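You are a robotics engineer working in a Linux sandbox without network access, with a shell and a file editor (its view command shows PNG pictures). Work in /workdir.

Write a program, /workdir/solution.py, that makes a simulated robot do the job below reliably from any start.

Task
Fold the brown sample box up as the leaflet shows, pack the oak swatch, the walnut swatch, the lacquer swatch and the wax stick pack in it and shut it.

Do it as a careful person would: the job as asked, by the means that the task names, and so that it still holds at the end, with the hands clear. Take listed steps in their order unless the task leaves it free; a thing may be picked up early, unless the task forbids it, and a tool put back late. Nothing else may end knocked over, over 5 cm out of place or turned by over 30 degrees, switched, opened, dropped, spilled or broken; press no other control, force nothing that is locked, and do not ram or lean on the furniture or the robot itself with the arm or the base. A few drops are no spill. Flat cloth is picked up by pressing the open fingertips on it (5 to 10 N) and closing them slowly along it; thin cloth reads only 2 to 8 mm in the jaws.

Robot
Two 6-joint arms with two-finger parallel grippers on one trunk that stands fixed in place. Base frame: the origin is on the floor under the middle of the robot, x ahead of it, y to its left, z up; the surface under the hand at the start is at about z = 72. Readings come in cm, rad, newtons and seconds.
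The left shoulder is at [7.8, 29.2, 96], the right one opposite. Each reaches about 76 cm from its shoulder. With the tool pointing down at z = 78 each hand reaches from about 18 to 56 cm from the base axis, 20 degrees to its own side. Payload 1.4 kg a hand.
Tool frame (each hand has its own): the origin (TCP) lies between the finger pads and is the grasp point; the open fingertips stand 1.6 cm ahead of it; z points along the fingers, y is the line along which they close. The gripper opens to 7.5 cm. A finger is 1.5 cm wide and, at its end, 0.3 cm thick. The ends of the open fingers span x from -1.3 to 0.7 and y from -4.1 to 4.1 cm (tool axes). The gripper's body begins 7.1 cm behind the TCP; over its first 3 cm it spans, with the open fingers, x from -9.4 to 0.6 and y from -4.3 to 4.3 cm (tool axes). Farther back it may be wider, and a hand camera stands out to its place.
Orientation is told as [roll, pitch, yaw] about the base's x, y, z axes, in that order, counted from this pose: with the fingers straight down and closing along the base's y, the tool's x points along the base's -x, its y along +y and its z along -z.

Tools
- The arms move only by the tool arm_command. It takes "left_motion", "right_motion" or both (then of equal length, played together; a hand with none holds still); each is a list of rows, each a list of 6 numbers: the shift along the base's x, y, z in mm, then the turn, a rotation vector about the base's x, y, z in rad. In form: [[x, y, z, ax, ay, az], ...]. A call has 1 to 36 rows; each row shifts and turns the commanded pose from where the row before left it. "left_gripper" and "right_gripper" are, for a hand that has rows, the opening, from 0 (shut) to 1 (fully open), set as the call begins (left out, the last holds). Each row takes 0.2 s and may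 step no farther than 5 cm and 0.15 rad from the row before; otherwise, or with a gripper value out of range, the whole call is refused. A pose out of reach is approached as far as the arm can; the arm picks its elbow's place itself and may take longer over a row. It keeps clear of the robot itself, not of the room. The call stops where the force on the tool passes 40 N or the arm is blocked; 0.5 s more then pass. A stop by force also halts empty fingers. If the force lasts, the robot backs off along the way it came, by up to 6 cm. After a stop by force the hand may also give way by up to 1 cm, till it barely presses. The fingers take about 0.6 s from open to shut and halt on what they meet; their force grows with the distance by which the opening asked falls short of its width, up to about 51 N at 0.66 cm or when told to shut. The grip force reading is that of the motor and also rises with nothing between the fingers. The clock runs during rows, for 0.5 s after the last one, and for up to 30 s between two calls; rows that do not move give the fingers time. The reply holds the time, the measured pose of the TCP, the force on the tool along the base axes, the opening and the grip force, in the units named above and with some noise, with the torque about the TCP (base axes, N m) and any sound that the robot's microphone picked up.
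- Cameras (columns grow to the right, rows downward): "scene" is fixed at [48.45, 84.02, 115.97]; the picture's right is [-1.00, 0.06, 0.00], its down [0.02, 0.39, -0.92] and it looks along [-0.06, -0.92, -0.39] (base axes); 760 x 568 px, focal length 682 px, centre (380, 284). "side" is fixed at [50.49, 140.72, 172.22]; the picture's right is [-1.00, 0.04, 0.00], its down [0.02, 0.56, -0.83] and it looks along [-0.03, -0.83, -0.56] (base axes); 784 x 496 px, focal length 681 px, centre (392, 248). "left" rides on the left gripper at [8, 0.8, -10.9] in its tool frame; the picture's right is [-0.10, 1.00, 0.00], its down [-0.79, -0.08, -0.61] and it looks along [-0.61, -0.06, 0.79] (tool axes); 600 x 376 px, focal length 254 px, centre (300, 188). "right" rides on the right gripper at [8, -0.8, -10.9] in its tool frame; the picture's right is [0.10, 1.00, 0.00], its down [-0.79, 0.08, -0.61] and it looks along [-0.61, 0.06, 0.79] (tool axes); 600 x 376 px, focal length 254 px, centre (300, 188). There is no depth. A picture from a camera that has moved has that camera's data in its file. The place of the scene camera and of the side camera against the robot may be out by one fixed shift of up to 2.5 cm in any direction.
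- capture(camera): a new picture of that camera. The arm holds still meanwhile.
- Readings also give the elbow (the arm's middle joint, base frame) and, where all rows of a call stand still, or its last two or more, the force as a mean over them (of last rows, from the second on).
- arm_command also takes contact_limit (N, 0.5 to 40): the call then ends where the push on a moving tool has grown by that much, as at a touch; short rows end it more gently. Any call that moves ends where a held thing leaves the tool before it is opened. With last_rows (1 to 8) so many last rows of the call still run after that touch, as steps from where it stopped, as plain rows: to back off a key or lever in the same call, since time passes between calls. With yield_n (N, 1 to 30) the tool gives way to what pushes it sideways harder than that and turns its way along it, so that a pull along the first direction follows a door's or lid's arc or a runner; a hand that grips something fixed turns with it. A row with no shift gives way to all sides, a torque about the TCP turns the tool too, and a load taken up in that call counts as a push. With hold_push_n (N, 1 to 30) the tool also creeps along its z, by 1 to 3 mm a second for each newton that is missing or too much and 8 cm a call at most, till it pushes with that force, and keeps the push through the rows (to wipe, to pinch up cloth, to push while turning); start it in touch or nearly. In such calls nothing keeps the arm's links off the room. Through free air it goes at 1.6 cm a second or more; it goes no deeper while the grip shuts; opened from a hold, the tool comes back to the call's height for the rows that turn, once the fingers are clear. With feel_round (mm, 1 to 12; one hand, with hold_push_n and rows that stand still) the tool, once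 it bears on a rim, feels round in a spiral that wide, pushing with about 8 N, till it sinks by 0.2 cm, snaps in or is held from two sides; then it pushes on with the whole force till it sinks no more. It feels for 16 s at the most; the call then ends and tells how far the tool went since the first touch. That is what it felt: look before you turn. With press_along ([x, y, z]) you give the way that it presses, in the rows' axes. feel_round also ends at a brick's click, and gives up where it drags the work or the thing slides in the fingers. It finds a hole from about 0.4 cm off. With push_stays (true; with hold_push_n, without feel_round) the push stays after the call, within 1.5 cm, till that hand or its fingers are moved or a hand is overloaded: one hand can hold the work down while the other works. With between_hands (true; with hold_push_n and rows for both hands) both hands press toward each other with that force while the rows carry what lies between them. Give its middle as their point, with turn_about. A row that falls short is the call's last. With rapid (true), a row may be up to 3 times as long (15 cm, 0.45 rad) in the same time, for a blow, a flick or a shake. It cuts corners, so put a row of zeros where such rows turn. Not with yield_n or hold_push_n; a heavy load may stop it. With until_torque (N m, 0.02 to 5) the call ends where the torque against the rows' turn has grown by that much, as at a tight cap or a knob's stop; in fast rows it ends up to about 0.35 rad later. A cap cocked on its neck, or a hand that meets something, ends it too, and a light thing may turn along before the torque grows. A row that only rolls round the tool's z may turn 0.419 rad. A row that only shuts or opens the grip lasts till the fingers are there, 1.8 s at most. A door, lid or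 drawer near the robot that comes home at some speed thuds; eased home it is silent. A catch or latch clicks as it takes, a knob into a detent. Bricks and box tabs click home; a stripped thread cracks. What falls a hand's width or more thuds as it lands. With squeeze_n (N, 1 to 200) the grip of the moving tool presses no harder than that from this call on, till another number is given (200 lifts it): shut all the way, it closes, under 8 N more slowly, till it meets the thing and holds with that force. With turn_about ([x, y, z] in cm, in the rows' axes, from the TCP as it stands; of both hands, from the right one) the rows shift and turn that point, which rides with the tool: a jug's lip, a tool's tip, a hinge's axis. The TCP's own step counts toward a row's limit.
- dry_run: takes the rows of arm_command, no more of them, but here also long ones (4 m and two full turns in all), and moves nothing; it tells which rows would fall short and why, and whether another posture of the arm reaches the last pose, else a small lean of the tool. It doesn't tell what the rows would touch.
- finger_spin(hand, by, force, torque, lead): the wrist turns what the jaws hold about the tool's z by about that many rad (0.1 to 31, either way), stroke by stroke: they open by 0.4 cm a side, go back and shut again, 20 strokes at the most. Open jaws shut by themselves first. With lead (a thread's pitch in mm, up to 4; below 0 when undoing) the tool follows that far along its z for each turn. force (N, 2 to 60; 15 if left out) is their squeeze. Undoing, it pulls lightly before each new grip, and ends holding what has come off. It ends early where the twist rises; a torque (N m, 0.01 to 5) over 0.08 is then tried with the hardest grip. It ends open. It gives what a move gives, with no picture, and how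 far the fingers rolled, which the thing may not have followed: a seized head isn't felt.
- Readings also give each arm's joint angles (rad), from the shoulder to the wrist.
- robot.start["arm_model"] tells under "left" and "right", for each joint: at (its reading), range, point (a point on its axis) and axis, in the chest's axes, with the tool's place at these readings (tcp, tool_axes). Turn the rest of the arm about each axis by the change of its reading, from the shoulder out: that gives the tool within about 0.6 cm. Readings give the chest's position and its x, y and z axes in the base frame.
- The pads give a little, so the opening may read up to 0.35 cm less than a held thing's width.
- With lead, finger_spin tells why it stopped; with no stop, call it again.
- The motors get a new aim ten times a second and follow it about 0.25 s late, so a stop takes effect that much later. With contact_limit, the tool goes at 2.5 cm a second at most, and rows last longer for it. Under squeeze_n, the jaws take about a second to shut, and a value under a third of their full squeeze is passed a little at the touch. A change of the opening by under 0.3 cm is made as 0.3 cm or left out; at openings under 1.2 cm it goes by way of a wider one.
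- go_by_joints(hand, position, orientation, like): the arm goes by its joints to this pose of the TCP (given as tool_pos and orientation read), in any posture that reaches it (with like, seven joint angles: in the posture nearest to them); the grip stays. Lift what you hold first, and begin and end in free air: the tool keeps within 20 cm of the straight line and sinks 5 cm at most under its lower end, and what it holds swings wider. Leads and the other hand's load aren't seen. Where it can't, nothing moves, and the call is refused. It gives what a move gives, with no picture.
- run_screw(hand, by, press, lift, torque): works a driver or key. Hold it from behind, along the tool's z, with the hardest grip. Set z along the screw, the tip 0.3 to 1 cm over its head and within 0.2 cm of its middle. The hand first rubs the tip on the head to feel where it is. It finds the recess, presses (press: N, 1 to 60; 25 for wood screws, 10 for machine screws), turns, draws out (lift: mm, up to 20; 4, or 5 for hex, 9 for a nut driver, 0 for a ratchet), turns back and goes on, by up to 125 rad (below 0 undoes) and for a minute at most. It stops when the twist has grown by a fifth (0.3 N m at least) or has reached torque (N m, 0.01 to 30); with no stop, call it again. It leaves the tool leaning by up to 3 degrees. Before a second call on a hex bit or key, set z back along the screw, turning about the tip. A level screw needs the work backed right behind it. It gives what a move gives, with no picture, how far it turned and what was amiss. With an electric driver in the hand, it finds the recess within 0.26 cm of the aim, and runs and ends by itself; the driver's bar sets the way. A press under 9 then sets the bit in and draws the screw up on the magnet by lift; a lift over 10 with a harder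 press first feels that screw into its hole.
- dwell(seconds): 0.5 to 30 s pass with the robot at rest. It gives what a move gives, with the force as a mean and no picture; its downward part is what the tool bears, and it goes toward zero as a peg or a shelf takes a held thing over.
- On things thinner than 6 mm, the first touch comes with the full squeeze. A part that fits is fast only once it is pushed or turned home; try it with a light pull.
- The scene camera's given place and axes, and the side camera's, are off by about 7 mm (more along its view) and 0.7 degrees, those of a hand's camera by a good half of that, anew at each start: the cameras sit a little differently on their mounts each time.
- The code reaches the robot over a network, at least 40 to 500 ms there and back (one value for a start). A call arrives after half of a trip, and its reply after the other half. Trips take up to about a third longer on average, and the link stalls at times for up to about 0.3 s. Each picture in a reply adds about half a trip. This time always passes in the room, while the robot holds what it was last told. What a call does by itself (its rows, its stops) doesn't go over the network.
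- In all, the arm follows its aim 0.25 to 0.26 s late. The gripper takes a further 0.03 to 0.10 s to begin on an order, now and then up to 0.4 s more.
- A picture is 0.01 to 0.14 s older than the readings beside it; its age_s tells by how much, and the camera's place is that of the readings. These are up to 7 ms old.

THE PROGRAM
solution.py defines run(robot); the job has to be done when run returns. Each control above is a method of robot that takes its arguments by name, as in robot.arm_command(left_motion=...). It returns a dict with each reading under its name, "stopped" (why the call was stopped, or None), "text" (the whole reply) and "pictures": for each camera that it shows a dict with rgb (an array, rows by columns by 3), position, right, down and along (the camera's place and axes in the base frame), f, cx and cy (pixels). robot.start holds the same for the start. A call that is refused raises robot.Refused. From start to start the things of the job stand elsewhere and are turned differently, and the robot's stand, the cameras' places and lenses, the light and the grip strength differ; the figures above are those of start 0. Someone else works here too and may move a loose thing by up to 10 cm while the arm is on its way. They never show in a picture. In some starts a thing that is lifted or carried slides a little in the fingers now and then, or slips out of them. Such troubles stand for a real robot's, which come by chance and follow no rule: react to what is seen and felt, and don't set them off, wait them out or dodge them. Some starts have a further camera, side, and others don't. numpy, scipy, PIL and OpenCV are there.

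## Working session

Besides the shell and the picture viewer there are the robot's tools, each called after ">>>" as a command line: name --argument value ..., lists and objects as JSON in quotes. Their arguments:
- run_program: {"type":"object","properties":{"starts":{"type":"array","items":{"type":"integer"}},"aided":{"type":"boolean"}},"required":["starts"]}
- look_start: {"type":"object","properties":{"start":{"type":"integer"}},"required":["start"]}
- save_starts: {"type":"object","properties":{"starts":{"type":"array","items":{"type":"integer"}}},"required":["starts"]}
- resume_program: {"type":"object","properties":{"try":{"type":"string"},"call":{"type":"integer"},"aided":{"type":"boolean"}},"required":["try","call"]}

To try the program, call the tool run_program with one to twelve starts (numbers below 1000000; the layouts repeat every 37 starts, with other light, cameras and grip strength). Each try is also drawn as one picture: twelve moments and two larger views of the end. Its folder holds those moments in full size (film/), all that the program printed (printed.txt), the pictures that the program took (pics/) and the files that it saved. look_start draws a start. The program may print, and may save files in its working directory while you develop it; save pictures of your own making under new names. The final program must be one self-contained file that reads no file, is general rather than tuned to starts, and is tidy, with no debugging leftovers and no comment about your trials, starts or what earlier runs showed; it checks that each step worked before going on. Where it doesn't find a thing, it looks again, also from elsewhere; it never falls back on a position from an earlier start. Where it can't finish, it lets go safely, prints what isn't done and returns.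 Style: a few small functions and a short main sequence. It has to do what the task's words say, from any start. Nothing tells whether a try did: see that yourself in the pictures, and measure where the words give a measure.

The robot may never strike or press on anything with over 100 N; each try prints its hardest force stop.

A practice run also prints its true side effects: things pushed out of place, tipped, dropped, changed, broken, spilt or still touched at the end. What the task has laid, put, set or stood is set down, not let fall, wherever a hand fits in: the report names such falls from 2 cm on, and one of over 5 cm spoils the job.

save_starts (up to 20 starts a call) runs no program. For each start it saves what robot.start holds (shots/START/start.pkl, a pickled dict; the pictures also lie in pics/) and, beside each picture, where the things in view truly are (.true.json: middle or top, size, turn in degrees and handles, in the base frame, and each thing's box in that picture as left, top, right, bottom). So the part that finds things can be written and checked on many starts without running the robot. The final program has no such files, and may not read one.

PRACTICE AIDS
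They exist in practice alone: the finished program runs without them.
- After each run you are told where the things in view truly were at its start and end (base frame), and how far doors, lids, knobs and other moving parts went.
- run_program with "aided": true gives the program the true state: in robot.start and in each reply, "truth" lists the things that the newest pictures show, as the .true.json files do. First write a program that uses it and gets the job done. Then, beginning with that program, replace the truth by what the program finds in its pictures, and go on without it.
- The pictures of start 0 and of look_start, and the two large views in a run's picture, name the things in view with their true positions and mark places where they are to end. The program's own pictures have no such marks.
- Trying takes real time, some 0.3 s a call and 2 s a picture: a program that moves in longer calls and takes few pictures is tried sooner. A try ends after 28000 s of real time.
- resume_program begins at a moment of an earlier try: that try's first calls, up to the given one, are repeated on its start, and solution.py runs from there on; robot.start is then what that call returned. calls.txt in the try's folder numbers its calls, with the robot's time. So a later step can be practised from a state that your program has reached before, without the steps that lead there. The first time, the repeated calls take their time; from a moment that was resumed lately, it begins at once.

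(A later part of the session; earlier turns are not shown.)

```bash
cd /workdir && cat src/f_fold.py
```

```text
# ---- Ways to work on the card ----

LOW = 42
SQUARE = {"sideR": 92, "sideL": 92}
WORK_PLACES = [((x, y), yaw) for x, y, yaw in product((34, 37, 40), (-9, -13, -17, -21), range(-150, -221, -10))
               if x < 34 + (-142 - yaw) / 3]
STATIONS = (((38, -14), -158), ((36, -9), -172), ((40, -11), -213), ((39, -13), -178))
UPRIGHT = (90, 75, 105, 60, 120, 48, 132)
TILTS = (0, 15, -15, 30, -30, 42, -42, 52, -52)
FLOOR_SPOTS = [(0, 1), (0, 3.5), (0, 5.5)]


def arrange(cell, plans, what):
    """Plan a step, by the first of the ways to plan it that works out; if need be, slide the box to where it does."""
    for attempt, plan in product(range(3), plans):
        found, here = plan(), (cell.origin, cell.turn, cell.margin)
        if found:
            return found
        for spot, yaw in sorted(WORK_PLACES, key=lambda place: np.linalg.norm(place[0] - cell.origin[:2]) + abs(wrap(place[1] - cell.yaw)) / 4):
            cell.origin, cell.turn, cell.margin = vec(*spot, here[0][2]), turn_z(yaw), 0.1
            found = plan()
            cell.origin, cell.turn, cell.margin = here
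            if found:
                note("--- arrange", what, spot, yaw)  # dev
                steer(cell, spot, yaw)
                found = plan()
                break
        if found:
            return found
    raise Failed(f"the hands cannot reach the {what}")


class Flap:
    """A panel's hinge as it lies now: a point on it, the way out when flat, the way up, and the way along."""

    def __init__(self, angles, name):
        turn, shift = panel_frames({**angles, name: 0})[name]
        _, point, out, outline = PANELS[name]
        self.point, self.out, self.up = turn @ point + shift, turn @ out, turn @ Z
        self.along = turn @ np.abs(np.cross(Z, out))
        self.length = ((outline - point[:2]) @ out[:2]).max()
        self.upright = abs(self.along[2]) > 0.5
        self.along *= np.sign(self.along[2]) if self.upright else 1
        self.now = angles[name]
        self.low = self.now < LOW and not self.upright and self.point[2] < 1
        self.taken = float(np.clip(self.now + 33, 48, 62)) if self.low else self.now

    def way(self, angle):
        return np.cos(np.radians(angle)) * self.out + np.sin(np.radians(angle)) * self.up

    def at(self, angle, radius, along=0.0, inward=0.0):
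        return self.point + radius * self.way(angle) + along * self.along + inward * self.way(angle + 90)

    def angle(self, point):
        return np.degrees(np.arctan2((point - self.point) @ self.up, (point - self.point) @ self.out))

    def axes(self, angle, tilt, side):
        """Tool axes in the flap's plane, tilted along the hinge; side tells toward which end the camera looks."""
        cos, sin, way = np.cos(np.radians(tilt)), np.sin(np.radians(tilt)), self.way(angle)
        return tool_axes(cos * way + sin * self.along, side * (cos * self.along - sin * way))

    def grip(self, angle, along, tilt, side):
        """The pose that holds the flap by its faces."""
        return self.at(angle, 0.62 * self.length, along), self.axes(angle, tilt, side)

    def grips(self, angles, *how):
        tip, axes = self.grip(0, *how)
        turns = Rotation.from_rotvec(np.outer(angles, np.cross(self.out, self.up)), degrees=True).as_matrix()
        return list(zip(turns @ (tip - self.point) + self.point, turns @ axes))


def finger_pose(tip, axes, width, toward):
    """The pose that puts the fingertip on that side at a place."""
    return tip - width / 2 * axes[:, 1] * np.sign(axes[:, 1] @ toward), axes


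def resting(most):
    """The angle to which a crease springs back after it was held for a while."""
    return 0.59 * most


def pinch_path(hand, flap, along, side):
    """Poses that roll the open hand about its inner fingertip, which presses on the card next to a flap."""
    pivot, span = flap.at(0, flap.length - 6.9, along, CARD / 2), 6.9
    path = [finger_pose(pivot + lift * Z, flap.axes(86.5, 0, side), span + 0.9, -flap.out) for lift in (1.2, -0.3)]
    for lean, slack in ((-3.5, 0.9), (-3.5, 0.2), (-1, 0.1), (6, 0), (15, -0.3), (24, -0.8), (31, -1.5), (37, -1.9)):
        pose = finger_pose(pivot, flap.axes(90 + lean, 0, side), span + slack, -flap.out)
        path.append(hand.pushing(pose, -30 * Z, pivot - pose[0]) if hand.reaches([pose]) else pose)
    return path[:hand.follows(path)]


def plan_pinch(cell, name, places):
    flap = Flap(cell.angles, name)
    length, way = max(((len(pinch_path(way[0], flap, *way[1:])), way) for way in product((cell.right, cell.left), places, (1, -1))),
                      key=lambda pair: pair[0])
    return way if length >= 9 else None


def pinch_lift(cell, name, places):
    """Crease a flat flap so that its edge stays off the table."""
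    flap = Flap(cell.angles, name)
    hand, along, side = arrange(cell, [partial(plan_pinch, cell, name, places)], name)
    note("--- pinch", name, hand.name, along, side)  # dev
    cell.other(hand).park()
    tip, axes = pinch_path(hand, flap, along, side)[0]
    hand.travel((tip + 5 * Z, axes), 7.5)
    hand.look(slid=0.4, **{name: 4})
    path = pinch_path(hand, flap, along, side)
    hand.move(path[:1])
    hand.trim()
    hand.move(path[1:3], step=1.2, settle=1)
    with suppress(Failed):
        hand.move(path[3:4], 0, squeeze_n=21, settle=5)
        where(hand, "shut", name)  # dev
        hand.move(path[4:], turn=0.06, settle=1)
    where(hand, "rolled", name)  # dev
    if hand.width > 3:
        cell.wait(20)
        where(hand, "held", name)  # dev
    hand.move([hand.pushing(hand.pose, -8 * Z)], 7.5, settle=1)
    hand.move([(tip + 0.5 * Z - 0.5 * flap.out, flap.axes(105, 0, side)), (tip + 5 * Z, axes)])
    cell.angles[name] = max(cell.angles[name], 25 if flap.length < 4.2 else 19)
    hand.look(slid=1.2, **{name: 10})


def holding_path(hand, spot, lean, swing, turn, press=20):
    toward = turn_z(swing) @ hand.toward_shoulder(spot)
    pose = spot, tool_axes(leaning(toward, lean), turn_z(turn) @ toward)
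    return [(spot + 7 * Z, pose[1]), (spot + 1.2 * Z, pose[1]), pose, hand.pushing(pose, -press * Z) if press and hand.reaches([pose], 0) else pose]


def hold_beside(holder, spots, room):
    """A way to press on the card at one of the spots, clear of the room that the other arm takes."""
    card = card_points(holder.cell.angles)
    for (lean, swing), spot, turn in product(((12, 0), (26, 0), (30, 35), (30, -35), (38, 0)), spots, (0, 45, -45, 85, -85)):
        hold = vec(*spot, CARD), lean, swing, turn
        pose = holding_path(holder, *hold, 0)[2]
        if gap(holder.room([pose], 0), room) > 3 and not hand_meets(pose, 0, card[card[:, 2] > 0.8], 0.6):
            path = holding_path(holder, *hold)
            if holder.reaches(path, 0) and gap(holder.room(path[3:], 0), room) > 3:
                return hold


def hold_down(holder, hold):
    holder.cell.other(holder).park()
    holder.travel(holding_path(holder, *hold)[0], 0)
    holder.look(slid=0.3)
    holder.move(holding_path(holder, *hold)[1:], step=1.5, settle=1)
    where(holder, "holding", "-")  # dev


def approach(flap, along, tilt, side):
    """Poses that bring the fingers, 3 cm open, round a flap's edge; under a low flap, one slides along the table."""
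    tip, axes = flap.grip(flap.taken, along, tilt, side)
    if not flap.low:
        return [(tip - back * axes[:, 2], axes) for back in (5.5, 3, 0)]
    edge, low = flap.at(flap.now, flap.length, along), 0.2 + 0.45 * abs(np.sin(np.radians(tilt)))
    under = edge - flap.way(flap.taken) * (edge[2] - low) / flap.way(flap.taken)[2]
    outside = edge + 0.7 * flap.out + (low - edge[2]) * Z
    path = [finger_pose(spot, axes, 3, flap.out) for spot in (outside + 4 * Z, outside + 0.6 * Z, outside, under)]
    return path + [(under - 0.3 * Z, axes)]


def rolls(cell, name, least, goal, places, tilts):
    """The ways to turn a flap in one grip, the best first: how far, with which hand, and how."""
    flap, found = Flap(cell.angles, name), []
    angles = np.linspace(flap.taken, goal, 25)
    card = card_points(cell.angles, np.array(NAMES)[CARRIED[name]])
    needed = np.sum([angle < least or resting(angle) < flap.now + 3 for angle in angles])
    for tilt, along, side in product(tilts, places, (-1, 1)):
        path = flap.grips(angles, along, tilt, side)
        for hand in (cell.right, cell.left):
            count = hand.follows(path, 0.3)
            if count > needed and hand.reaches(approach(flap, along, tilt, side), 3):
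                count = next((k for k in range(count) if hand_meets(path[k], 0.3, card)), count)
                if count > needed:
                    score = angles[count - 1] - 12 * (abs(along) > 7) - 0.5 * tilts.index(tilt)
                    found.append((score, angles[count - 1], hand, (along, tilt, side)))
    return [way[1:] for way in sorted(found, key=lambda way: -way[0])]


def take_flap(hand, name, *how, squeeze=200):
    """Grip a flap by its faces. Returns the angle at which it is held."""
    cell = hand.cell
    hand.travel(approach(Flap(cell.angles, name), *how)[0], 3)
    hand.look(slid=0.4, **{name: 4})
    flap = Flap(cell.angles, name)
    path = approach(flap, *how)
    hand.move(path[1:2])
    hand.trim()
    hand.move(path[2:4], step=0.7 if flap.low else 1.2, settle=1)
    where(hand, "around", name)  # dev
    hand.move(path[-1:], 0, squeeze_n=squeeze, settle=5)
    where(hand, "gripped", name)  # dev
    if hand.width < 0.1:
        raise Failed(f"the fingers missed the {name}")
    return flap.taken


def let_go(hand, slid=1.2, **unsure):
    hand.move([hand.aim], 3, settle=1)
    hand.back_off(5.5)
    hand.look(slid, **unsure)


def plan_roll(cell, name, least, goal, places, tilts, spots):
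    flap = Flap(cell.angles, name)
    for limit, hand, how in rolls(cell, name, least, goal, places, tilts)[:6]:
        if not spots:
            return limit, hand, how, None
        path = flap.grips(np.linspace(flap.taken, limit, 8), *how)
        hold = hold_beside(cell.other(hand), spots, hand.room(path + approach(flap, *how)[:1], 3))
        if hold:
            return limit, hand, how, hold


def roll_flap(cell, name, enough, goal, places, tilts=TILTS, spots=()):
    """Grip a flap by its faces and turn it toward the goal; the other hand holds the box at one of the spots, if any."""
    flap = Flap({**cell.angles, **(SQUARE if name[:-1] != "side" else {})}, name)
    limit, hand, how, hold = arrange(cell, [partial(plan_roll, cell, name, least, goal, places, tilts, spots) for least in (enough, 0)], name)
    note("--- roll", name, limit, hand.name, *how, *(hold or ()))  # dev
    hold_down(cell.other(hand), hold) if hold else cell.other(hand).park()
    try:
        start = take_flap(hand, name, *how)
        path = flap.grips(np.linspace(start, limit, 9), *how)
        hand.move(path if hold else [hand.pushing(pose, -3 * Z) for pose in path], turn=0.07, settle=2)
        where(hand, "rolled", name, PANELS[name][0])  # dev
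        cell.wait(5 if flap.upright else 30)
        where(hand, "held", name, PANELS[name][0])  # dev
        rest = cell.angles[name] = resting(limit)
        hand.move(flap.grips(np.linspace(limit, max(rest + 6, start), 5), *how), turn=0.09)
    except Failed:
        let_go(hand, 2.5, **{name: 30})
    else:
        let_go(hand, 0.3 if hold else 1.2, **{name: 12})
    if hold:
        hand.park()
        cell.other(hand).back_off(7)


def pressing_route(flap, goal, along, side):
    """One fingertip stands on the card while the other one lays a raised flap over toward it."""
    pivot = flap.at(0, -min(flap.length + 1.3, 6.8 - flap.length * np.cos(np.radians(flap.now))), along, CARD / 2)
    axes = flap.axes(90 + np.clip((flap.now - 65) / 2, 0, 12), 0, side)
    route = [(finger_pose(pivot + lift * Z, axes, 7.5, -flap.out), 7.5, np.zeros(3)) for lift in (7, 3.5, -0.3)]
    route.append((route[-1][0], 7.5, -12 * Z))
    for angle in np.linspace(flap.now, goal, 8)[1:]:
        span = flap.at(angle, 0.66 * flap.length, along, -0.3) - pivot
        width = min(np.linalg.norm(span), 7.5)
        axes = flap.axes(90 + np.degrees(np.arcsin(span[2] / width)), 0, side)
        route.append((finger_pose(pivot, axes, width, -flap.out), width, -22 * Z))
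    return route


def can_follow(hand, route):
    return all(hand.reaches([pose], width) and hand.reaches([hand.pushing(pose, force)], width) for pose, width, force in route)


def plan_press(cell, name, goal, places):
    flap, card = Flap(cell.angles, name), card_points(cell.angles, np.array(NAMES)[CARRIED[name]])
    for along, hand, side in product(places, (cell.right, cell.left), (1, -1)):
        route = pressing_route(flap, goal, along, side)
        if can_follow(hand, route) and not any(hand_meets(pose, width, card[card[:, 2] > 0.8]) for pose, width, _ in route):
            return hand, (goal, along, side)


def press_flap(cell, name, goal, places):
    """Lay a raised flap far over, so that it springs back to upright."""
    hand, how = arrange(cell, [partial(plan_press, cell, name, goal, places)], name)
    note("--- press", name, hand.name, *how)  # dev
    cell.other(hand).park()
    hand.travel(*pressing_route(Flap(cell.angles, name), *how)[0][:2])
    hand.look(slid=0.4, **{name: 4})
    route = pressing_route(Flap(cell.angles, name), *how)
    hand.move([route[1][0]])
    hand.trim(0.25)
    follow(hand, route[2:], name, step=1.5, turn=0.08)
    cell.wait(30)
    where(hand, "held", name)  # dev
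    follow(hand, [(pose, width, -10 * Z) for pose, width, _ in route[-3:2:-2]], name)
    hand.move([pose for pose, _, _ in route[2::-2]], 7.5)
    cell.angles[name] = resting(goal)
    hand.look(slid=0.8, **{name: 12})


def fold_flap(cell, name, places, rest):
    """Turn a flap that lies on the table past upright until it stays at about this angle by itself."""
    goal, middle = min(rest / resting(1), 178), [along for along in places if abs(along) < 7]
    for attempt in range(10):
        if cell.angles[name] > rest - 6:
            return
        if cell.angles[name] < (19 if attempt < 2 else 11):
            pinch_lift(cell, name, middle)
        elif cell.angles[name] < 55:
            roll_flap(cell, name, 105, min(goal, 155), places)
        else:
            press_flap(cell, name, goal, middle)
    raise Failed(f"the {name} does not stay up")


def ear_spots(name):
    ear = PANELS[name][1][:2]
    return sorted((spot for spot in product((-5, 0, 5), (-10, -5, 0, 5, 10)) if np.linalg.norm(spot - ear) > 12.5),
                  key=lambda spot: abs(spot[1]) > 7)


def fold_ear(cell, name):
    spots = ear_spots(name)
    for _ in range(4):
        if cell.angles[name] > 70:
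            return
        roll_flap(cell, name, 140, 150, (0.0,), UPRIGHT, spots)


def steer(cell, spot, yaw):
    """Slide the box to a place and heading, by a raised side."""
    for _ in range(4):
        shift, swing = (vec(*spot, cell.origin[2]) - cell.origin) @ cell.turn, wrap(yaw - cell.yaw)
        if np.linalg.norm(shift) < 1.5 and abs(swing) < 4:
            return
        shares, best = np.linspace(0, 1, 11), (0, None)
        for tilt, name, hand, along, side in product(TILTS, ("sideR", "sideL"), (cell.right, cell.left), (3, -3, 6, -6), (-1, 1)):
            flap, angle = Flap(cell.angles, name), cell.angles[name]
            if angle > LOW and hand.reaches(approach(flap, along, tilt, side), 3):
                tip, axes = flap.grip(angle, along, tilt, side)
                path = [(turn_z(share * swing) @ tip + share * shift, turn_z(share * swing) @ axes) for share in shares]
                count = hand.follows(path, 3)
                if count > best[0] and not hand_meets(path[0], 3, card_points(cell.angles, [name])):
                    best = count, hand, name, path[:count], (along, tilt, side)
        if best[0] < 3:
            raise Failed("the box cannot be moved to where both hands reach it")
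        count, hand, name, path, how = best
        note("--- steer", name, hand.name, count, *how)  # dev
        cell.other(hand).park()
        take_flap(hand, name, *how)
        tip, axes = Flap(cell.angles, name).grip(cell.angles[name] + 4, *how)
        hand.move([(turn_z(share * swing) @ tip + share * shift, turn_z(share * swing) @ axes) for share in shares[:count]],
                  step=1.2, turn=0.05, settle=1)
        cell.origin = cell.origin + cell.turn @ shift * shares[count - 1]
        cell.turn = cell.turn @ turn_z(swing * shares[count - 1])
        where(hand, "steered", name)  # dev
        let_go(hand)


def follow(hand, route, name, **options):
    """Go along a route of poses, each with its opening and the force that it takes."""
    for pose, width, force in route:
        with suppress(Slipped):
            hand.move([hand.pushing(pose, force)], width, **options)
        where(hand, "route", *name.split())  # dev


def plan_held(cell, route_for, spots):
    """A hand and a way for a route, and how the other hand can hold the box meanwhile."""
    for tilt, hand, side in product(TILTS[:7], (cell.left, cell.right), (1, -1)):
        route = route_for(cell.angles, 0, tilt, side)
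        if can_follow(hand, route):
            room = np.concatenate([hand.room([pose, hand.pushing(pose, force)], width) for pose, width, force in route])
            hold = hold_beside(cell.other(hand), spots, room)
            if hold:
                return hand, (0, tilt, side), hold


def lifting_route(angles, *how):
    """The inner wall, held by its faces, draws the front wall up and lets it down again."""
    route = [(pose, 3, np.zeros(3)) for pose in approach(Flap(angles, "inner"), *how)[:1]]
    for front, bend, pull in ((15, 5, 1), (35, -5, 3), (52, -22, 5), (65, -33, 6), (45, -15, 2), (30, 0, 0)):
        pose = Flap({**angles, "front": front}, "inner").grip(angles["inner"] + bend, *how)
        route.append((pose, 0, pull * Flap(angles, "front").way(front + 90)))
    return route


def lift_front(cell):
    hand, how, hold = arrange(cell, [partial(plan_held, cell, lifting_route, FLOOR_SPOTS)], "front wall")
    note("--- lift front", hand.name, *how, *hold)  # dev
    hold_down(cell.other(hand), hold)
    take_flap(hand, "inner", *how)
    follow(hand, lifting_route(cell.angles, *how)[1:], "front inner", step=0.8)
    cell.angles["front"] = 27
    let_go(hand, 0.3, front=12, inner=12)
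    hand.park()
    cell.other(hand).back_off(7)


def closing_route(angles, along, tilt, side):
    """One finger raises the front wall; then the other one turns the inner wall over the ears and down."""
    flap, route = Flap(angles, "front"), []
    for back, up in ((7.0, 5), (6.2, 0.9), (4.2, 0.7)):
        route.append((finger_pose(flap.at(0, back, along) + up * Z, flap.axes(50, tilt, side), 7.2, -Y), 7.2, np.zeros(3)))
    for front, radius, lean, width, *force in ((45, 3.6, 46, 7.2, 2.5, 2), (65, 3.8, 42, 7.2, 4, 2), (76, 3.8, 40, 7.2, 5, 0),
                                               (76, 3.7, 40, 5.2, 4, -1), (76, 3.4, 52, 4.4, 1.5, -5), (78, 3.0, 68, 3.8, 0, -8),
                                               (84, 2.6, 85, 3.0, 0, -8), (90, 2.4, 92, 2.0, 0, -5), (90, 2.2, 92, 0.8, 0, -4)):
        pose = finger_pose(flap.at(front, radius, along, -CARD / 2), flap.axes(lean, tilt, side), width, -Y)
        route.append((pose, width, vec(0, *force)))
    return route


def close_front(cell):
    hand, how, hold = arrange(cell, [partial(plan_held, cell, closing_route, FLOOR_SPOTS)], "front wall")
    note("--- close front", hand.name, *how, *hold)  # dev
    hold_down(cell.other(hand), hold)
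    hand.travel(*closing_route(cell.angles, *how)[0][:2])
    hand.look(inner=4, front=4)
    route = closing_route(cell.angles, *how)
    hand.move([route[1][0]])
    hand.trim(0.25)
    follow(hand, route[2:6], step=0.8, turn=0.08)
    pose, width, force = route[5]
    for _ in range(3):
        force = force + np.clip((pose[0] - hand.pose[0]) * vec(1.5, 1.5, 3), -2, 2)
        follow(hand, [(pose, width, force)])
    follow(hand, [(*route[6][:2], route[6][2] + force - route[5][2])] + route[7:], step=0.8, turn=0.08)
    cell.angles.update(front=90, inner=180)
    let_go(hand, 0.3)
    where(hand, "free")  # dev
    hand.park()
    cell.other(hand).back_off(7)
```

```bash
cd /workdir && cat src/g_lid.py src/h_items.py; cat dev/x12.py dev/hooks.py dev/go dev/mk2 dev/cp dev/log dev/fake.py
```

```text
# ---- The lid ----

RAISING = ((0, 0), (12, 3), (28, 6), (44, 8), (60, 9), (76, 10))


def raising_route(angles, name, along, tilt, side, last_tilt):
    """A wing, held lightly by its faces so that it can pivot there, draws the lid and the back wall up."""
    flap = Flap(angles, name)
    route = [(approach(flap, along, tilt, side)[0], 3, np.zeros(3))]
    for back, lid in RAISING:
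        tip = Flap({**angles, "back": back, "lid": lid}, name).at(flap.now, 0.55 * flap.length, along)
        axes = flap.axes(flap.now, tilt + (last_tilt - tilt) * back / RAISING[-1][0], side)
        route.append(((tip, axes), 0, 1.5 * Flap(angles, "back").way(back + 90) * (back > 0)))
    return route


def plan_raise(cell):
    for (tilt, last_tilt), name, hand, along, side in product(
            ((15, -35), (0, -35), (-15, -42), (30, -35), (-30, -50)), ("wingR", "wingL"), (cell.right, cell.left), (1.5, -0.5), (1, -1)):
        route = raising_route(cell.angles, name, along, tilt, side, last_tilt)
        if can_follow(hand, route) and not any(hand_meets(pose, 3, card_points({**cell.angles, "back": back, "lid": lid}, [name]))
                                               for (pose, _, _), (back, lid) in zip(route[1:], RAISING)):
            hold = hold_beside(cell.other(hand), [(0, -1), (-4, -1), (4, -1)], hand.room([pose for pose, _, _ in route], 3))
            if hold:
                return hand, name, (along, tilt, side, last_tilt), hold


def raise_lid(cell):
    hand, name, how, hold = arrange(cell, [partial(plan_raise, cell)], "lid")
    note("--- raise", hand.name, name, *how, *hold)  # dev
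    hold_down(cell.other(hand), hold)
    take_flap(hand, name, *how[:3], squeeze=16)
    route = raising_route(cell.angles, name, *how)
    follow(hand, route[2:], "back lid " + name, step=1.2, turn=0.07)
    cell.wait(30)
    where(hand, "held", "back", "lid", name)  # dev
    hand.move([route[-2][0], route[-3][0]], step=1.2, turn=0.07, settle=1)
    cell.angles.update(back=resting(RAISING[-1][0]), lid=2)
    let_go(hand, 0.3, back=10, lid=10)
    hand.park()
    cell.other(hand).back_off(7)


def shutting_route(angles, along, lean, toward, turn):
    """The closed fingers go behind the lid and lay it over: first as far as the other hand may stay, then home."""
    axes, route = tool_axes(leaning(heading(toward), lean), heading(turn)), []
    first = [(angles["back"] + (88 - angles["back"]) * share, angles["lid"] + (10 - angles["lid"]) * share) for share in np.linspace(0, 1, 5)]
    for back, lid in first + [(89, lid) for lid in (20, 30, 40, 50, 60, 68, 75, 81, 86, 90)]:
        flap = Flap({**angles, "back": back}, "lid")
        face, corner = flap.at(lid, 11.5, along, -0.3), flap.at(lid, flap.length, along, -0.2)
        tip = corner + 3 * axes[:, 2] if back + lid < 90 else face
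        route.append(((tip + 0.6 * Y, axes), 0, 2 * flap.way(lid + 90)))
    tip = route[0][0][0] + 2 * Y
    return [((tip + 7 * Z, axes), 0, np.zeros(3)), ((tip, axes), 0, np.zeros(3))] + route


def plan_shut(cell):
    swept = np.concatenate([card_points({**cell.angles, "back": 90, "lid": lid}, ("sideR", "sideL")) for lid in (15, 32)])
    for (lean, toward), turn, along, hand in product(((0, 0), (15, 0), (15, 180), (15, 90), (30, 0), (30, 180)), (-90, 180, 0, -135, -45), (0, 3, -3), (cell.right, cell.left)):
        route = shutting_route(cell.angles, along, lean, toward, turn)
        if can_follow(hand, route + [(route[-1][0], 0, -20 * Z)]):
            room, holder = hand.room([pose for pose, _, _ in route[:9]], 0), cell.other(hand)
            for tilt, name, side in product((-42, -47, -35), ("sideR", "sideL"), (-1, 1)):
                path = approach(Flap(cell.angles, name), -3.5, tilt, side)
                if holder.reaches(path + [holder.pushing(path[-1], -10 * Z)], 3) and not hand_meets(path[-1], 0.3, swept) and gap(holder.room(path, 3), room) > 3:
                    return hand, (along, lean, toward, turn), name, (-3.5, tilt, side)


def shut_lid(cell):
    hand, how, name, grip = arrange(cell, [partial(plan_shut, cell)], "lid")
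    note("--- shut", hand.name, *how, name, *grip)  # dev
    holder = cell.other(hand)
    hand.park()
    take_flap(holder, name, *grip)
    holder.move([holder.pushing(holder.aim, -10 * Z)], step=1.5, settle=1)
    hand.travel(*shutting_route(cell.angles, *how)[0][:2])
    hand.look(0.3, back=6, lid=6)
    route = shutting_route(cell.angles, *how)
    hand.move([route[1][0]])
    hand.trim(0.3)
    follow(hand, route[2:9], "back lid", step=1.2)
    cell.wait(20)
    where(hand, "held", "back", "lid")  # dev
    holder.move([holder.pose], step=1.5)
    holder.move([holder.aim], 2.2, settle=1)
    holder.back_off(9)
    where(hand, 'holder off', 'back', 'lid')  # dev
    holder.park()
    follow(hand, route[9:], "back lid tuck wingR wingL", step=0.8)
    follow(hand, [(route[-1][0], 0, -force * Z) for force in (5, 10, 15, 22)], "back lid tuck wingR wingL", step=1, settle=2)
    cell.angles.update(back=90, lid=90)
    hand.move([route[-1][0], (route[-1][0][0] + 8 * Z, route[-1][0][1])], step=1)
    hand.look(1, lid=10, back=4)
# ---- The items; a grip is (quarter turn from the item's x axis toward which the hand leans, lean, camera side) ----

GRIPS = [(turn, lean, side) for lean, side in ((12, 1), (22, 1), (0, 1), (30, 1), (36, 1), (42, 1), (12, -1), (22, -1))
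         for turn in (90, 270, 0, 180)]
PLACES_IN_BOX = [vec(x, y, CARD) for y in (3.3, -2.6) for x in (-3.2, 3.2)]


def gripping(place, grip, lift=0.0):
    """The pose that holds an item which lies at this place, or this far above it."""
    (spot, yaw), (turn, lean, side) = place, grip
    toward = heading(yaw + turn)
    return spot + (0.35 + lean / 120 + lift) * Z - lean / 60 * toward, tool_axes(leaning(toward, lean), side * toward)


def held_width(name, grip):
    return ITEMS[name][grip[0] % 180 == 0]


def item_points(name, place):
    return np.mgrid[-0.5:0.51:0.125, -0.5:0.51:0.125, 0.5:1.1:0.5].reshape(3, -1).T * ITEMS[name] @ turn_z(place[1]).T + place[0]


def can_work_at(hand, place, grip, width, solid):
    path = [gripping(place, grip, lift) for lift in (0, 3, 7)]
    return hand.reaches(path, width) and not any(hand_meets(pose, width, solid, 0.2) for pose in path)


def plan_carry(cell, name, goals):
    """A hand, a grip and one of the goals (lists of places, the best first) that suit both ends of the way."""
    solid = np.concatenate([card_points(cell.angles, ["floor"])] + [item_points(*packed) for packed in cell.packed.items()]
                           + [item_points(other, cell.item(other)) for other in cell.items if other != name])
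    solid = solid[solid[:, 2] > 0.6]
    with cell.table.ignoring_items():
        ways = [(hand, grip) for grip, hand in product(GRIPS, (cell.left, cell.right)) if can_work_at(hand, cell.item(name), grip, 7.5, solid)]
        for goal, (hand, grip) in product(goals, ways):
            for spot, toward in goal:
                if can_work_at(hand, (spot, toward - grip[0]), grip, min(held_width(name, grip) + 1.1, 7.5), solid):
                    return hand, grip, (spot, toward - grip[0])


def sight_item(hand, name, reach):
    """Look for an item near where it was. Returns its place, with the height that the hand's readings give it."""
    cell = hand.cell
    spot, yaw = cell.item(name)
    found = find_item([hand.view()], cell.angles, name, spot, reach, 0.5)
    note("  sight", cell.robot.n, name, found and (found[0] - spot).round(1), found and wrap(found[1] - yaw, 180))  # dev
    if not found:
        raise Lost(f"the {name} is not where it was")
    found = found[0], yaw + wrap(found[1] - yaw, 180)
    cell.note_item(name, found)
    if np.linalg.norm((found[0] - spot)[:2]) > 3.5 or abs(found[1] - yaw) > 15:
        raise Moved(f"the {name} was moved")
    return found


def close_in(hand, name, pose_at, width):
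    """Bring the hand near its pose at an item, looking twice on the way. Returns the item's place."""
    def backed(place, back, up):
        tip, axes = pose_at(place)
        return tip - back * axes[:, 2] + up * Z, axes

    hand.travel(backed(hand.cell.item(name), 4.5, 3), width)
    spot, yaw = sight_item(hand, name, 14)
    hand.move([backed((spot * vec(1, 1, 0.6), yaw), 2, 1.8)], step=1.5)
    hand.trim(0.3)
    spot, yaw = sight_item(hand, name, 6)
    return spot * vec(1, 1, 0.8), yaw


def pick_up(hand, name, grip):
    place = close_in(hand, name, partial(gripping, grip=grip), 7.5)
    hand.move([gripping(place, grip, 1.8)], step=0.8)
    hand.trim(0.2)
    hand.move([gripping(place, grip, -0.1)], step=0.5, settle=1)
    hand.move([hand.aim], 0, squeeze_n=11, settle=7)
    where(hand, "picked", "-")  # dev
    if abs(hand.width - held_width(name, grip) + 0.1) > 0.45:
        raise Failed(f"the fingers missed the {name}")
    hand.cell.note_item(name, None)
    hand.move([gripping(place, grip, 4)], step=1, carrying=True)


def set_down(hand, name, grip, place, into_box):
    """Lower the held item to a place; in the box, slide it on toward the back, to leave room for the lid's flap."""
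    width = held_width(name, grip)
    hand.travel(gripping(place, grip, 7 if into_box else 4), load=True)
    if into_box:
        with suppress(Lost):
            hand.look(0.3)
        for lift in (5.5, 2.8):
            hand.move([gripping(place, grip, lift)], step=0.8, carrying=True)
            hand.trim(0.25)
        hand.move([gripping(place, grip, 0.6)], step=0.5, settle=1, carrying=True)
        place = place[0] + 1.3 * Y, place[1]
    hand.move([gripping(place, grip, 0.6), gripping(place, grip, -0.5)], step=0.4, settle=1, carrying=True)
    where(hand, "set", "-")  # dev
    if hand.width < width - 0.8:
        raise Slipped(f"the {name} left the fingers")
    hand.move([gripping(place, grip, -0.1)], min(width + 1.1, 7.5), settle=2, squeeze_n=200)
    if into_box:
        hand.cell.packed[name] = place[0] - 0.3 * Y * (place[0][1] > 0), place[1]
    else:
        hand.cell.note_item(name, place)
    tip, axes = hand.aim
    hand.move([(tip + 2.5 * Z - 0.8 * Y * into_box, axes), (tip + 7 * Z - 1.3 * Y * into_box, axes)], step=1.2)


def carry(cell, name, way, into_box):
    hand, grip, place = way
    note("--- carry", name, hand.name, *grip, *place)  # dev
    cell.other(hand).park()
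    pick_up(hand, name, grip)
    set_down(hand, name, grip, place, into_box)


def plan_pack(cell, name):
    free = [spot for spot in PLACES_IN_BOX if all(np.linalg.norm(spot - other) > 3.5 for other, _ in cell.packed.values())]
    return plan_carry(cell, name, [[(spot + shift, toward) for shift in (0, 0.3 * Y, -0.3 * X * np.sign(spot[0])) for toward in (-90, 90, 0, 180)] for spot in free])


def spare_spots(cell, name):
    """Places on the table (box frame), near the left hand, that are out of the way of the box and the other items."""
    table, spots = cell.table, Table.GRID[::3, ::3].reshape(-1, 3) + TABLE * Z
    taken = np.concatenate([work_area(cell)] + [[spot] for other, (spot, _) in cell.items.items() if other != name] + [[-99 * Z]])
    room = cdist(spots[:, :2], taken[:, :2]) - np.r_[np.full(len(work_area(cell)), 7), np.full(len(taken) - len(work_area(cell)), 10)]
    good = (room.min(1) > 0) & (table.free[table.cells(spots)] > 5) & (table.clear[table.cells(spots)] > 7) & (spots[:, 0] > 30)
    reach = np.linalg.norm((spots - cell.left.arm.points[0])[:, :2], axis=1)
    order = np.argsort(np.abs(reach - 47) + 0.2 * np.linalg.norm(spots - cell.items[name][0], axis=1))
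    return (spots[order[(good & (reach < 62))[order]]] - cell.origin) @ cell.turn


def dragging_route(hand, spot, shift, lean, turn):
    """The closed fingertips press on the far half of an item and draw it over the table."""
    toward, top = hand.toward_shoulder(spot), spot + 1.9 * Z - 1.1 * unit(shift)
    axes = tool_axes(leaning(toward, lean), turn_z(turn) @ toward)
    route = [((top + lift * Z, axes), 0, np.zeros(3)) for lift in (3, 1, 0)]
    return route + [((at, axes), 0, -6 * Z + 1.5 * unit(at - top)) for at in np.linspace(top, top + shift, 4)]


def plan_drag(cell, name):
    spot = cell.item(name)[0]
    others = np.array([cell.item(other)[0] for other in cell.items if other != name] + [99 * Z])
    for lean, hand, swing, turn in product((52, 45), (cell.left, cell.right), (0, -25, 25, -50, 50), (90, -90, 70, -70)):
        shift = 11 * turn_z(swing) @ hand.toward_shoulder(spot)
        way = np.linspace(spot, spot + shift, 6)[1:]
        if (cell.table.free[cell.table.cells(cell.in_base(way))].min() > 4 and cdist(way, others).min() > 7
                and cdist(way, card_points(cell.angles)).min() > 4 and can_follow(hand, dragging_route(hand, spot, shift, lean, turn))):
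            return hand, (shift, lean, turn)
    raise Failed(f"the {name} is out of reach")


def drag(cell, name):
    """Draw an item that lies too far off toward a hand."""
    with cell.table.ignoring_items():
        hand, how = plan_drag(cell, name)
    note("--- drag", name, hand.name, *how)  # dev
    cell.other(hand).park()
    spot, yaw = close_in(hand, name, lambda place: dragging_route(hand, place[0], *how)[2][0], 0)
    route = dragging_route(hand, spot, *how)
    hand.move([route[1][0]], step=0.8)
    hand.trim(0.3)
    for part in route[2:]:
        with suppress(Failed):
            follow(hand, [part], "-", step=0.7)
    hand.move([hand.pose, (hand.pose[0] + 2 * Z, hand.pose[1])], step=1.5)
    cell.note_item(name, (spot + how[0], yaw))
    hand.back_off(5, 7.5)
    with suppress(Moved):
        sight_item(hand, name, 16)


def put_aside(cell, name):
    """Move an item to where it is out of the way and easy to take."""
    way = plan_carry(cell, name, [[(spot, bearing(cell.left.toward_shoulder(spot)))] for spot in spare_spots(cell, name)[:60]])
    carry(cell, name, way, False) if way else drag(cell, name)


def pack(cell, name):
    if name not in cell.items:
        raise Lost(f"the {name} is not to be seen")
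    for _ in range(4):
        way = plan_pack(cell, name)
        if way:
            return carry(cell, name, way, True)
        put_aside(cell, name)
    raise Failed(f"the {name} cannot be brought into the box")


def work_area(cell):
    """Points (base frame) that the card covers now or will cover while it is folded."""
    walls = card_points({**cell.angles, **SQUARE})[::7]
    return np.concatenate([cell.in_base(card_points(cell.angles)[::7])] + [walls @ turn_z(yaw).T + vec(*spot, TABLE) for spot, yaw in STATIONS])


def job(robot):
    cell=restore(robot,BLOB); L,R=cell.left,cell.right
    R.offset=vec(.2,-1.,-.5); cell.origin=vec(40.8,-12.6,72); cell.items["lacquer swatch"]=(vec(68.6,19.6,72),90)
    persist(cell,pack,'lacquer swatch',tries=2); note('PACKED',truth_item(cell,'lacquer swatch'))
    checkpoint(cell,'packed')
    shut_lid(cell)
import pickle, os, time
LOG = open('log.txt', 'w')
TRUTH = {}
SHORT = {'right side':'sideR','left side':'sideL','right front ear':'fearR','left front ear':'fearL','right back ear':'bearR','left back ear':'bearL',
         'front wall':'front','wall top':'top','inner wall':'inner','back wall':'back','lid':'lid','lid flap':'tuck','right lid wing':'wingR','left lid wing':'wingL'}
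def fmt(x):
    if isinstance(x,(np.ndarray,float)): return str(np.round(x,2).tolist()).replace(' ','')
    return x
def note(*a):
    print(*map(fmt,a),file=LOG,flush=True)
class Spy:
    """wraps the robot: counts calls, keeps truth, logs odd text"""
    def __init__(s,robot): s.r=robot; s.start=robot.start; s.Refused=robot.Refused; s.n=0; s.take(robot.start); s.hist=[]
    def take(s,r):
        for l in r['text'].split('\n'):
            if l.strip() and not l.startswith(('t:','left_','right_','chest','taken','left joints','right joints','stopped in','stops so')): note('TXT',s.n,l[:260])
        for t in r.get('truth',[]):
            n=t['name'].replace('brown sample box ',''); TRUTH[SHORT.get(n,n.replace('brown sample ',''))]=dict(t,call=s.n)
        return r
    def __getattr__(s,name):
        f=getattr(s.r,name)
        def call(**kw):
            if CELLS: CPS[s.n]=snapshot(CELLS[-1],{})
            r=f(**kw); s.n+=1; s.take(r)
            if r.get('stopped'): note('STOP',s.n,r['stopped'])
            s.hist.append((s.n,name,kw,{k:v for k,v in r.items() if k not in('pictures','truth')}))
            return r
        return call
def true_angles(fresh=None):
    a={k:t['now'] for k,t in TRUTH.items() if k in NAMES and (fresh is None or t['call']>=fresh)}
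    if 'inner' in a: a['inner']+=TRUTH['top']['now'] if 'top' in TRUTH else 0
    return a
def angs(d): return ' '.join('%s=%.0f'%(k,v) for k,v in d.items() if abs(v)>1.5 and (k[:4]!='bear' or len(d)<3))
def box_error(cell):
    b=TRUTH.get('box')
    if not b: return ''
    t=TRUTH.get('inside')
    c=vec(*b['centre'])
    return 'boxerr %s %.1f%s'%(fmt(((c-cell.origin)@cell.turn)[:2].round(1)),wrap(b['yaw']-np.degrees(np.arctan2(cell.turn[1,0],cell.turn[0,0]))),' tilt %s'%b['tilt'] if b.get('tilt') else '')
LOOKS=[]
def looked(hand,view,before,slid,unsure,counts):
    c=hand.cell; ta=true_angles()
    note('look',c.robot.n,hand.name[0],float(counts),'off',hand.offset.round(1),np.degrees(rotvec(hand.twist)).round(1),box_error(c),*['%s %.0f/%s'%(k,c.angles[k],'%.0f'%ta[k] if k in ta else '?') for k in unsure])
    LOOKS.append(dict(n=c.robot.n,hand=hand.name,rgb=view.rgb,f=view.f,centre=view.centre,eye=view.eye,axes=view.axes,before=before,tip=hand.pose[0],slid=slid,unsure=unsure,angles=dict(c.angles),truth=ta))
CHEAT=True
def cheat(cell,unsure):
    if CHEAT: cell.angles.update(true_angles(cell.robot.n))
def where(hand,tag='',*names):
    c=hand.cell; ta=true_angles(c.robot.n)
    note(' ',tag,c.robot.n,hand.name[0],'tip',hand.pose[0].round(1),'w',hand.width,'g',round(float(hand.reading('grasp_force'))),'F',hand.force.round().astype(int),angs({k:v for k,v in ta.items() if not names or k in names}),box_error(c))
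def truebox(cell):
    b=TRUTH['box']; cell.origin=vec(*b['centre'][:2],72); cell.turn=turn_z(b['yaw'])
CELLS=[]; CPS={}
_init=Cell.__init__
def _cell_init(self,robot): _init(self,robot); CELLS.append(self)
Cell.__init__=_cell_init
def snapshot(cell,extra):
    return pickle.dumps(dict(cell={k:v for k,v in vars(cell).items() if k not in HANDS+('robot','reply','table')},hands={h:{k:(vars(v) if k=='arm' else v) for k,v in vars(getattr(cell,h)).items() if k!='cell'} for h in HANDS},
               reply={k:v for k,v in cell.reply.items() if k not in('pictures','truth','text','arm_model')},truth=dict(TRUTH),n=cell.robot.n,extra=extra))
def checkpoint(cell,tag,**extra):
    open('cp_%s.pkl'%tag,'wb').write(snapshot(cell,extra)); note('CHECKPOINT',tag,'call',cell.robot.n)
def restore(robot,blob):
    import base64,zlib
    st=pickle.loads(zlib.decompress(base64.b64decode(blob))); cell=Cell.__new__(Cell); cell.margin=.04; cell.clicks=0; cell.table,cell.items,cell.packed,cell.just_surveyed=Table(),{},{},False; vars(cell).update(st['cell']); TRUTH.update(st['truth'])
    cell.robot=robot; cell.reply=st['reply']; robot.n=st['n']
    for h in HANDS:
        hand=Hand.__new__(Hand); vars(hand).update(st['hands'][h]); arm=Kinematics.__new__(Kinematics); vars(arm).update(hand.arm); hand.arm=arm; hand.cell=cell; setattr(cell,h,hand)
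    cell.extra=st['extra']; CELLS.append(cell)
    if 'table' in st: cell.table.free,cell.table.clear=(t.astype(float) for t in st['table']); cell.table.fixed=np.clip(6*(1.5-cell.table.clear),0,28); cell.note_item(None,None)
    return cell
def run(robot):
    import traceback
    robot=Spy(robot)
    try: job(robot)
    except Exception: note(traceback.format_exc()[-900:])
    note('END',angs(true_angles()))
    if CELLS: CPS[robot.n]=snapshot(CELLS[-1],{}); CPS['table']=[t.astype('f2') for t in (CELLS[-1].table.free,CELLS[-1].table.clear)]
    pickle.dump(CPS,open('cps.pkl','wb')); pickle.dump(LOOKS,open('looks.pkl','wb')); pickle.dump(robot.hist,open('hist.pkl','wb'))
def truth_item(cell,name):
    t,b=TRUTH.get(name),TRUTH.get('box')
    return '' if not t or not b else '%s %.0f'%(fmt(((vec(*t['centre'])-b['centre'])@turn_z(b['yaw'])).round(1)),wrap(t['yaw']-b['yaw'],180))
#!/bin/bash
# go xN.py start [cp.pkl] : dry test and build
cd /workdir; CP=$3 python3 dev/fake.py dev/$1 $2 | cut -c1-200 | tail -${T:-30}; dev/mk2 dev/$1 $3
#!/usr/bin/env python3
# mk2 experiment.py [checkpoint.pkl]
import sys,glob,base64,zlib,py_compile
s=''.join(open(f).read() for f in sorted(glob.glob('/workdir/src/[a-y]_*.py')))+open('/workdir/dev/hooks.py').read()+open(sys.argv[1]).read()
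s+='\nBLOB=%r\n'%(base64.b64encode(zlib.compress(open(sys.argv[2],'rb').read())).decode() if len(sys.argv)>2 else None)
open('/workdir/solution.py','w').write(s); py_compile.compile('/workdir/solution.py',doraise=True)
#!/usr/bin/env python3
# cp run n -> /workdir/cp.pkl (state after call n of that run)
import sys,glob,pickle
d=sorted(glob.glob('/workdir/runs/'+sys.argv[1]+'*'))[-1]; C=pickle.load(open(d+'/cps.pkl','rb')); st=pickle.loads(C[int(sys.argv[2])])
if 'table' in C: st['table']=C['table']
pickle.dump(st,open('/workdir/cp.pkl','wb')); print(d)
#!/bin/bash
cd /workdir; cat $(dev/last)/log.txt | grep -v -e trim -e '~~~' -e '\^\^\^' | cut -c1-170 | tail -${1:-200}
# offline dry test: a robot that goes exactly where it is told; looks do nothing.  fake.py xN.py start [x y yaw]
import sys,os,time
exec(open('/workdir/dev/dbg.py').read())
os.makedirs('/tmp/fake',exist_ok=True); os.chdir('/tmp/fake')
exec(open('/workdir/dev/hooks.py').read()); exec(open('/workdir/'+sys.argv[1]).read()); BLOB=None
if os.environ.get('CP'):
    import base64,zlib; BLOB=base64.b64encode(zlib.compress(open('/workdir/'+os.environ['CP'],'rb').read()))
S,T=load(int(sys.argv[2])); S['truth']=list(T.values())
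if len(sys.argv)>3:
    b=T['brown sample box']; b['centre'][:2]=map(float,sys.argv[3:5]); b['yaw']=float(sys.argv[5])
class Fake:
    Refused=Exception
    def __init__(s): s.start=S; s.r={k:v for k,v in (pickle.load(open('/workdir/'+os.environ['CP'],'rb'))['reply'] if os.environ.get('CP') else S).items() if k not in('pictures','truth')}; s.r['text']=''; s.r['stopped']=None; s.cell=None
    def arm_command(s,**kw):
        r=dict(s.r)
        for h in HANDS:
            if h+'_motion' in kw:
                p,A=readpose(r,h)
                for row in kw[h+'_motion']:
                    assert np.linalg.norm(row[:3])<=50 and np.linalg.norm(row[3:])<=.15,row
                    p=p+np.array(row[:3])/10; A=rot(row[3:])@A
                r[h+'_tool_pos']=p; r[h+'_orientation']=Rotation.from_matrix(A@DOWN).as_euler('xyz')
                K=Kinematics(S,h)
                if K.spare(p+TIP*A[:,2],A,2)<-.1: note('UNREACH',h,p)
                if h+'_gripper' in kw: r[h+'_gripper_width']=max(7.5*kw[h+'_gripper'],s.held if kw.get('squeeze_n')==11 else 4.5 if kw.get('squeeze_n',200)==21 else 0.2)
        s.r=r; return r
    def dwell(s,**kw): return s.r
Hand.look=lambda self,slid=0,**u: None
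Hand.view=lambda self: None
def overview(cell,rounds): return []
def locate_box(cell,views,*a):
    if not os.environ.get('CP') and not cell.items: truebox(cell)
    return []
def locate_items(cell,views):
    if not cell.items and not cell.packed:
        for n in ITEMS: cell.items[n]=vec(*TRUTH[n]['centre'][:2],72),TRUTH[n]['yaw']
def measure(self,*a):
    st=int(sys.argv[2]); self.free,self.clear=pickle.load(open('/workdir/dev/tables.pkl','rb'))[st]; self.fixed=np.clip(6*(1.5-self.clear),0,28)
Table.measure=measure
def sight_item(hand,name,reach): return hand.cell.item(name)
def held_width(name,grip,f=held_width):
    Fake.held=f(name,grip); return Fake.held
where=lambda *a: None
_n=note
note=lambda *a: None if a[0]=='  trim' else _n(*a)
t=time.time(); run(Fake()); print(open('log.txt').read()); print('%.1fs'%(time.time()-t))
```

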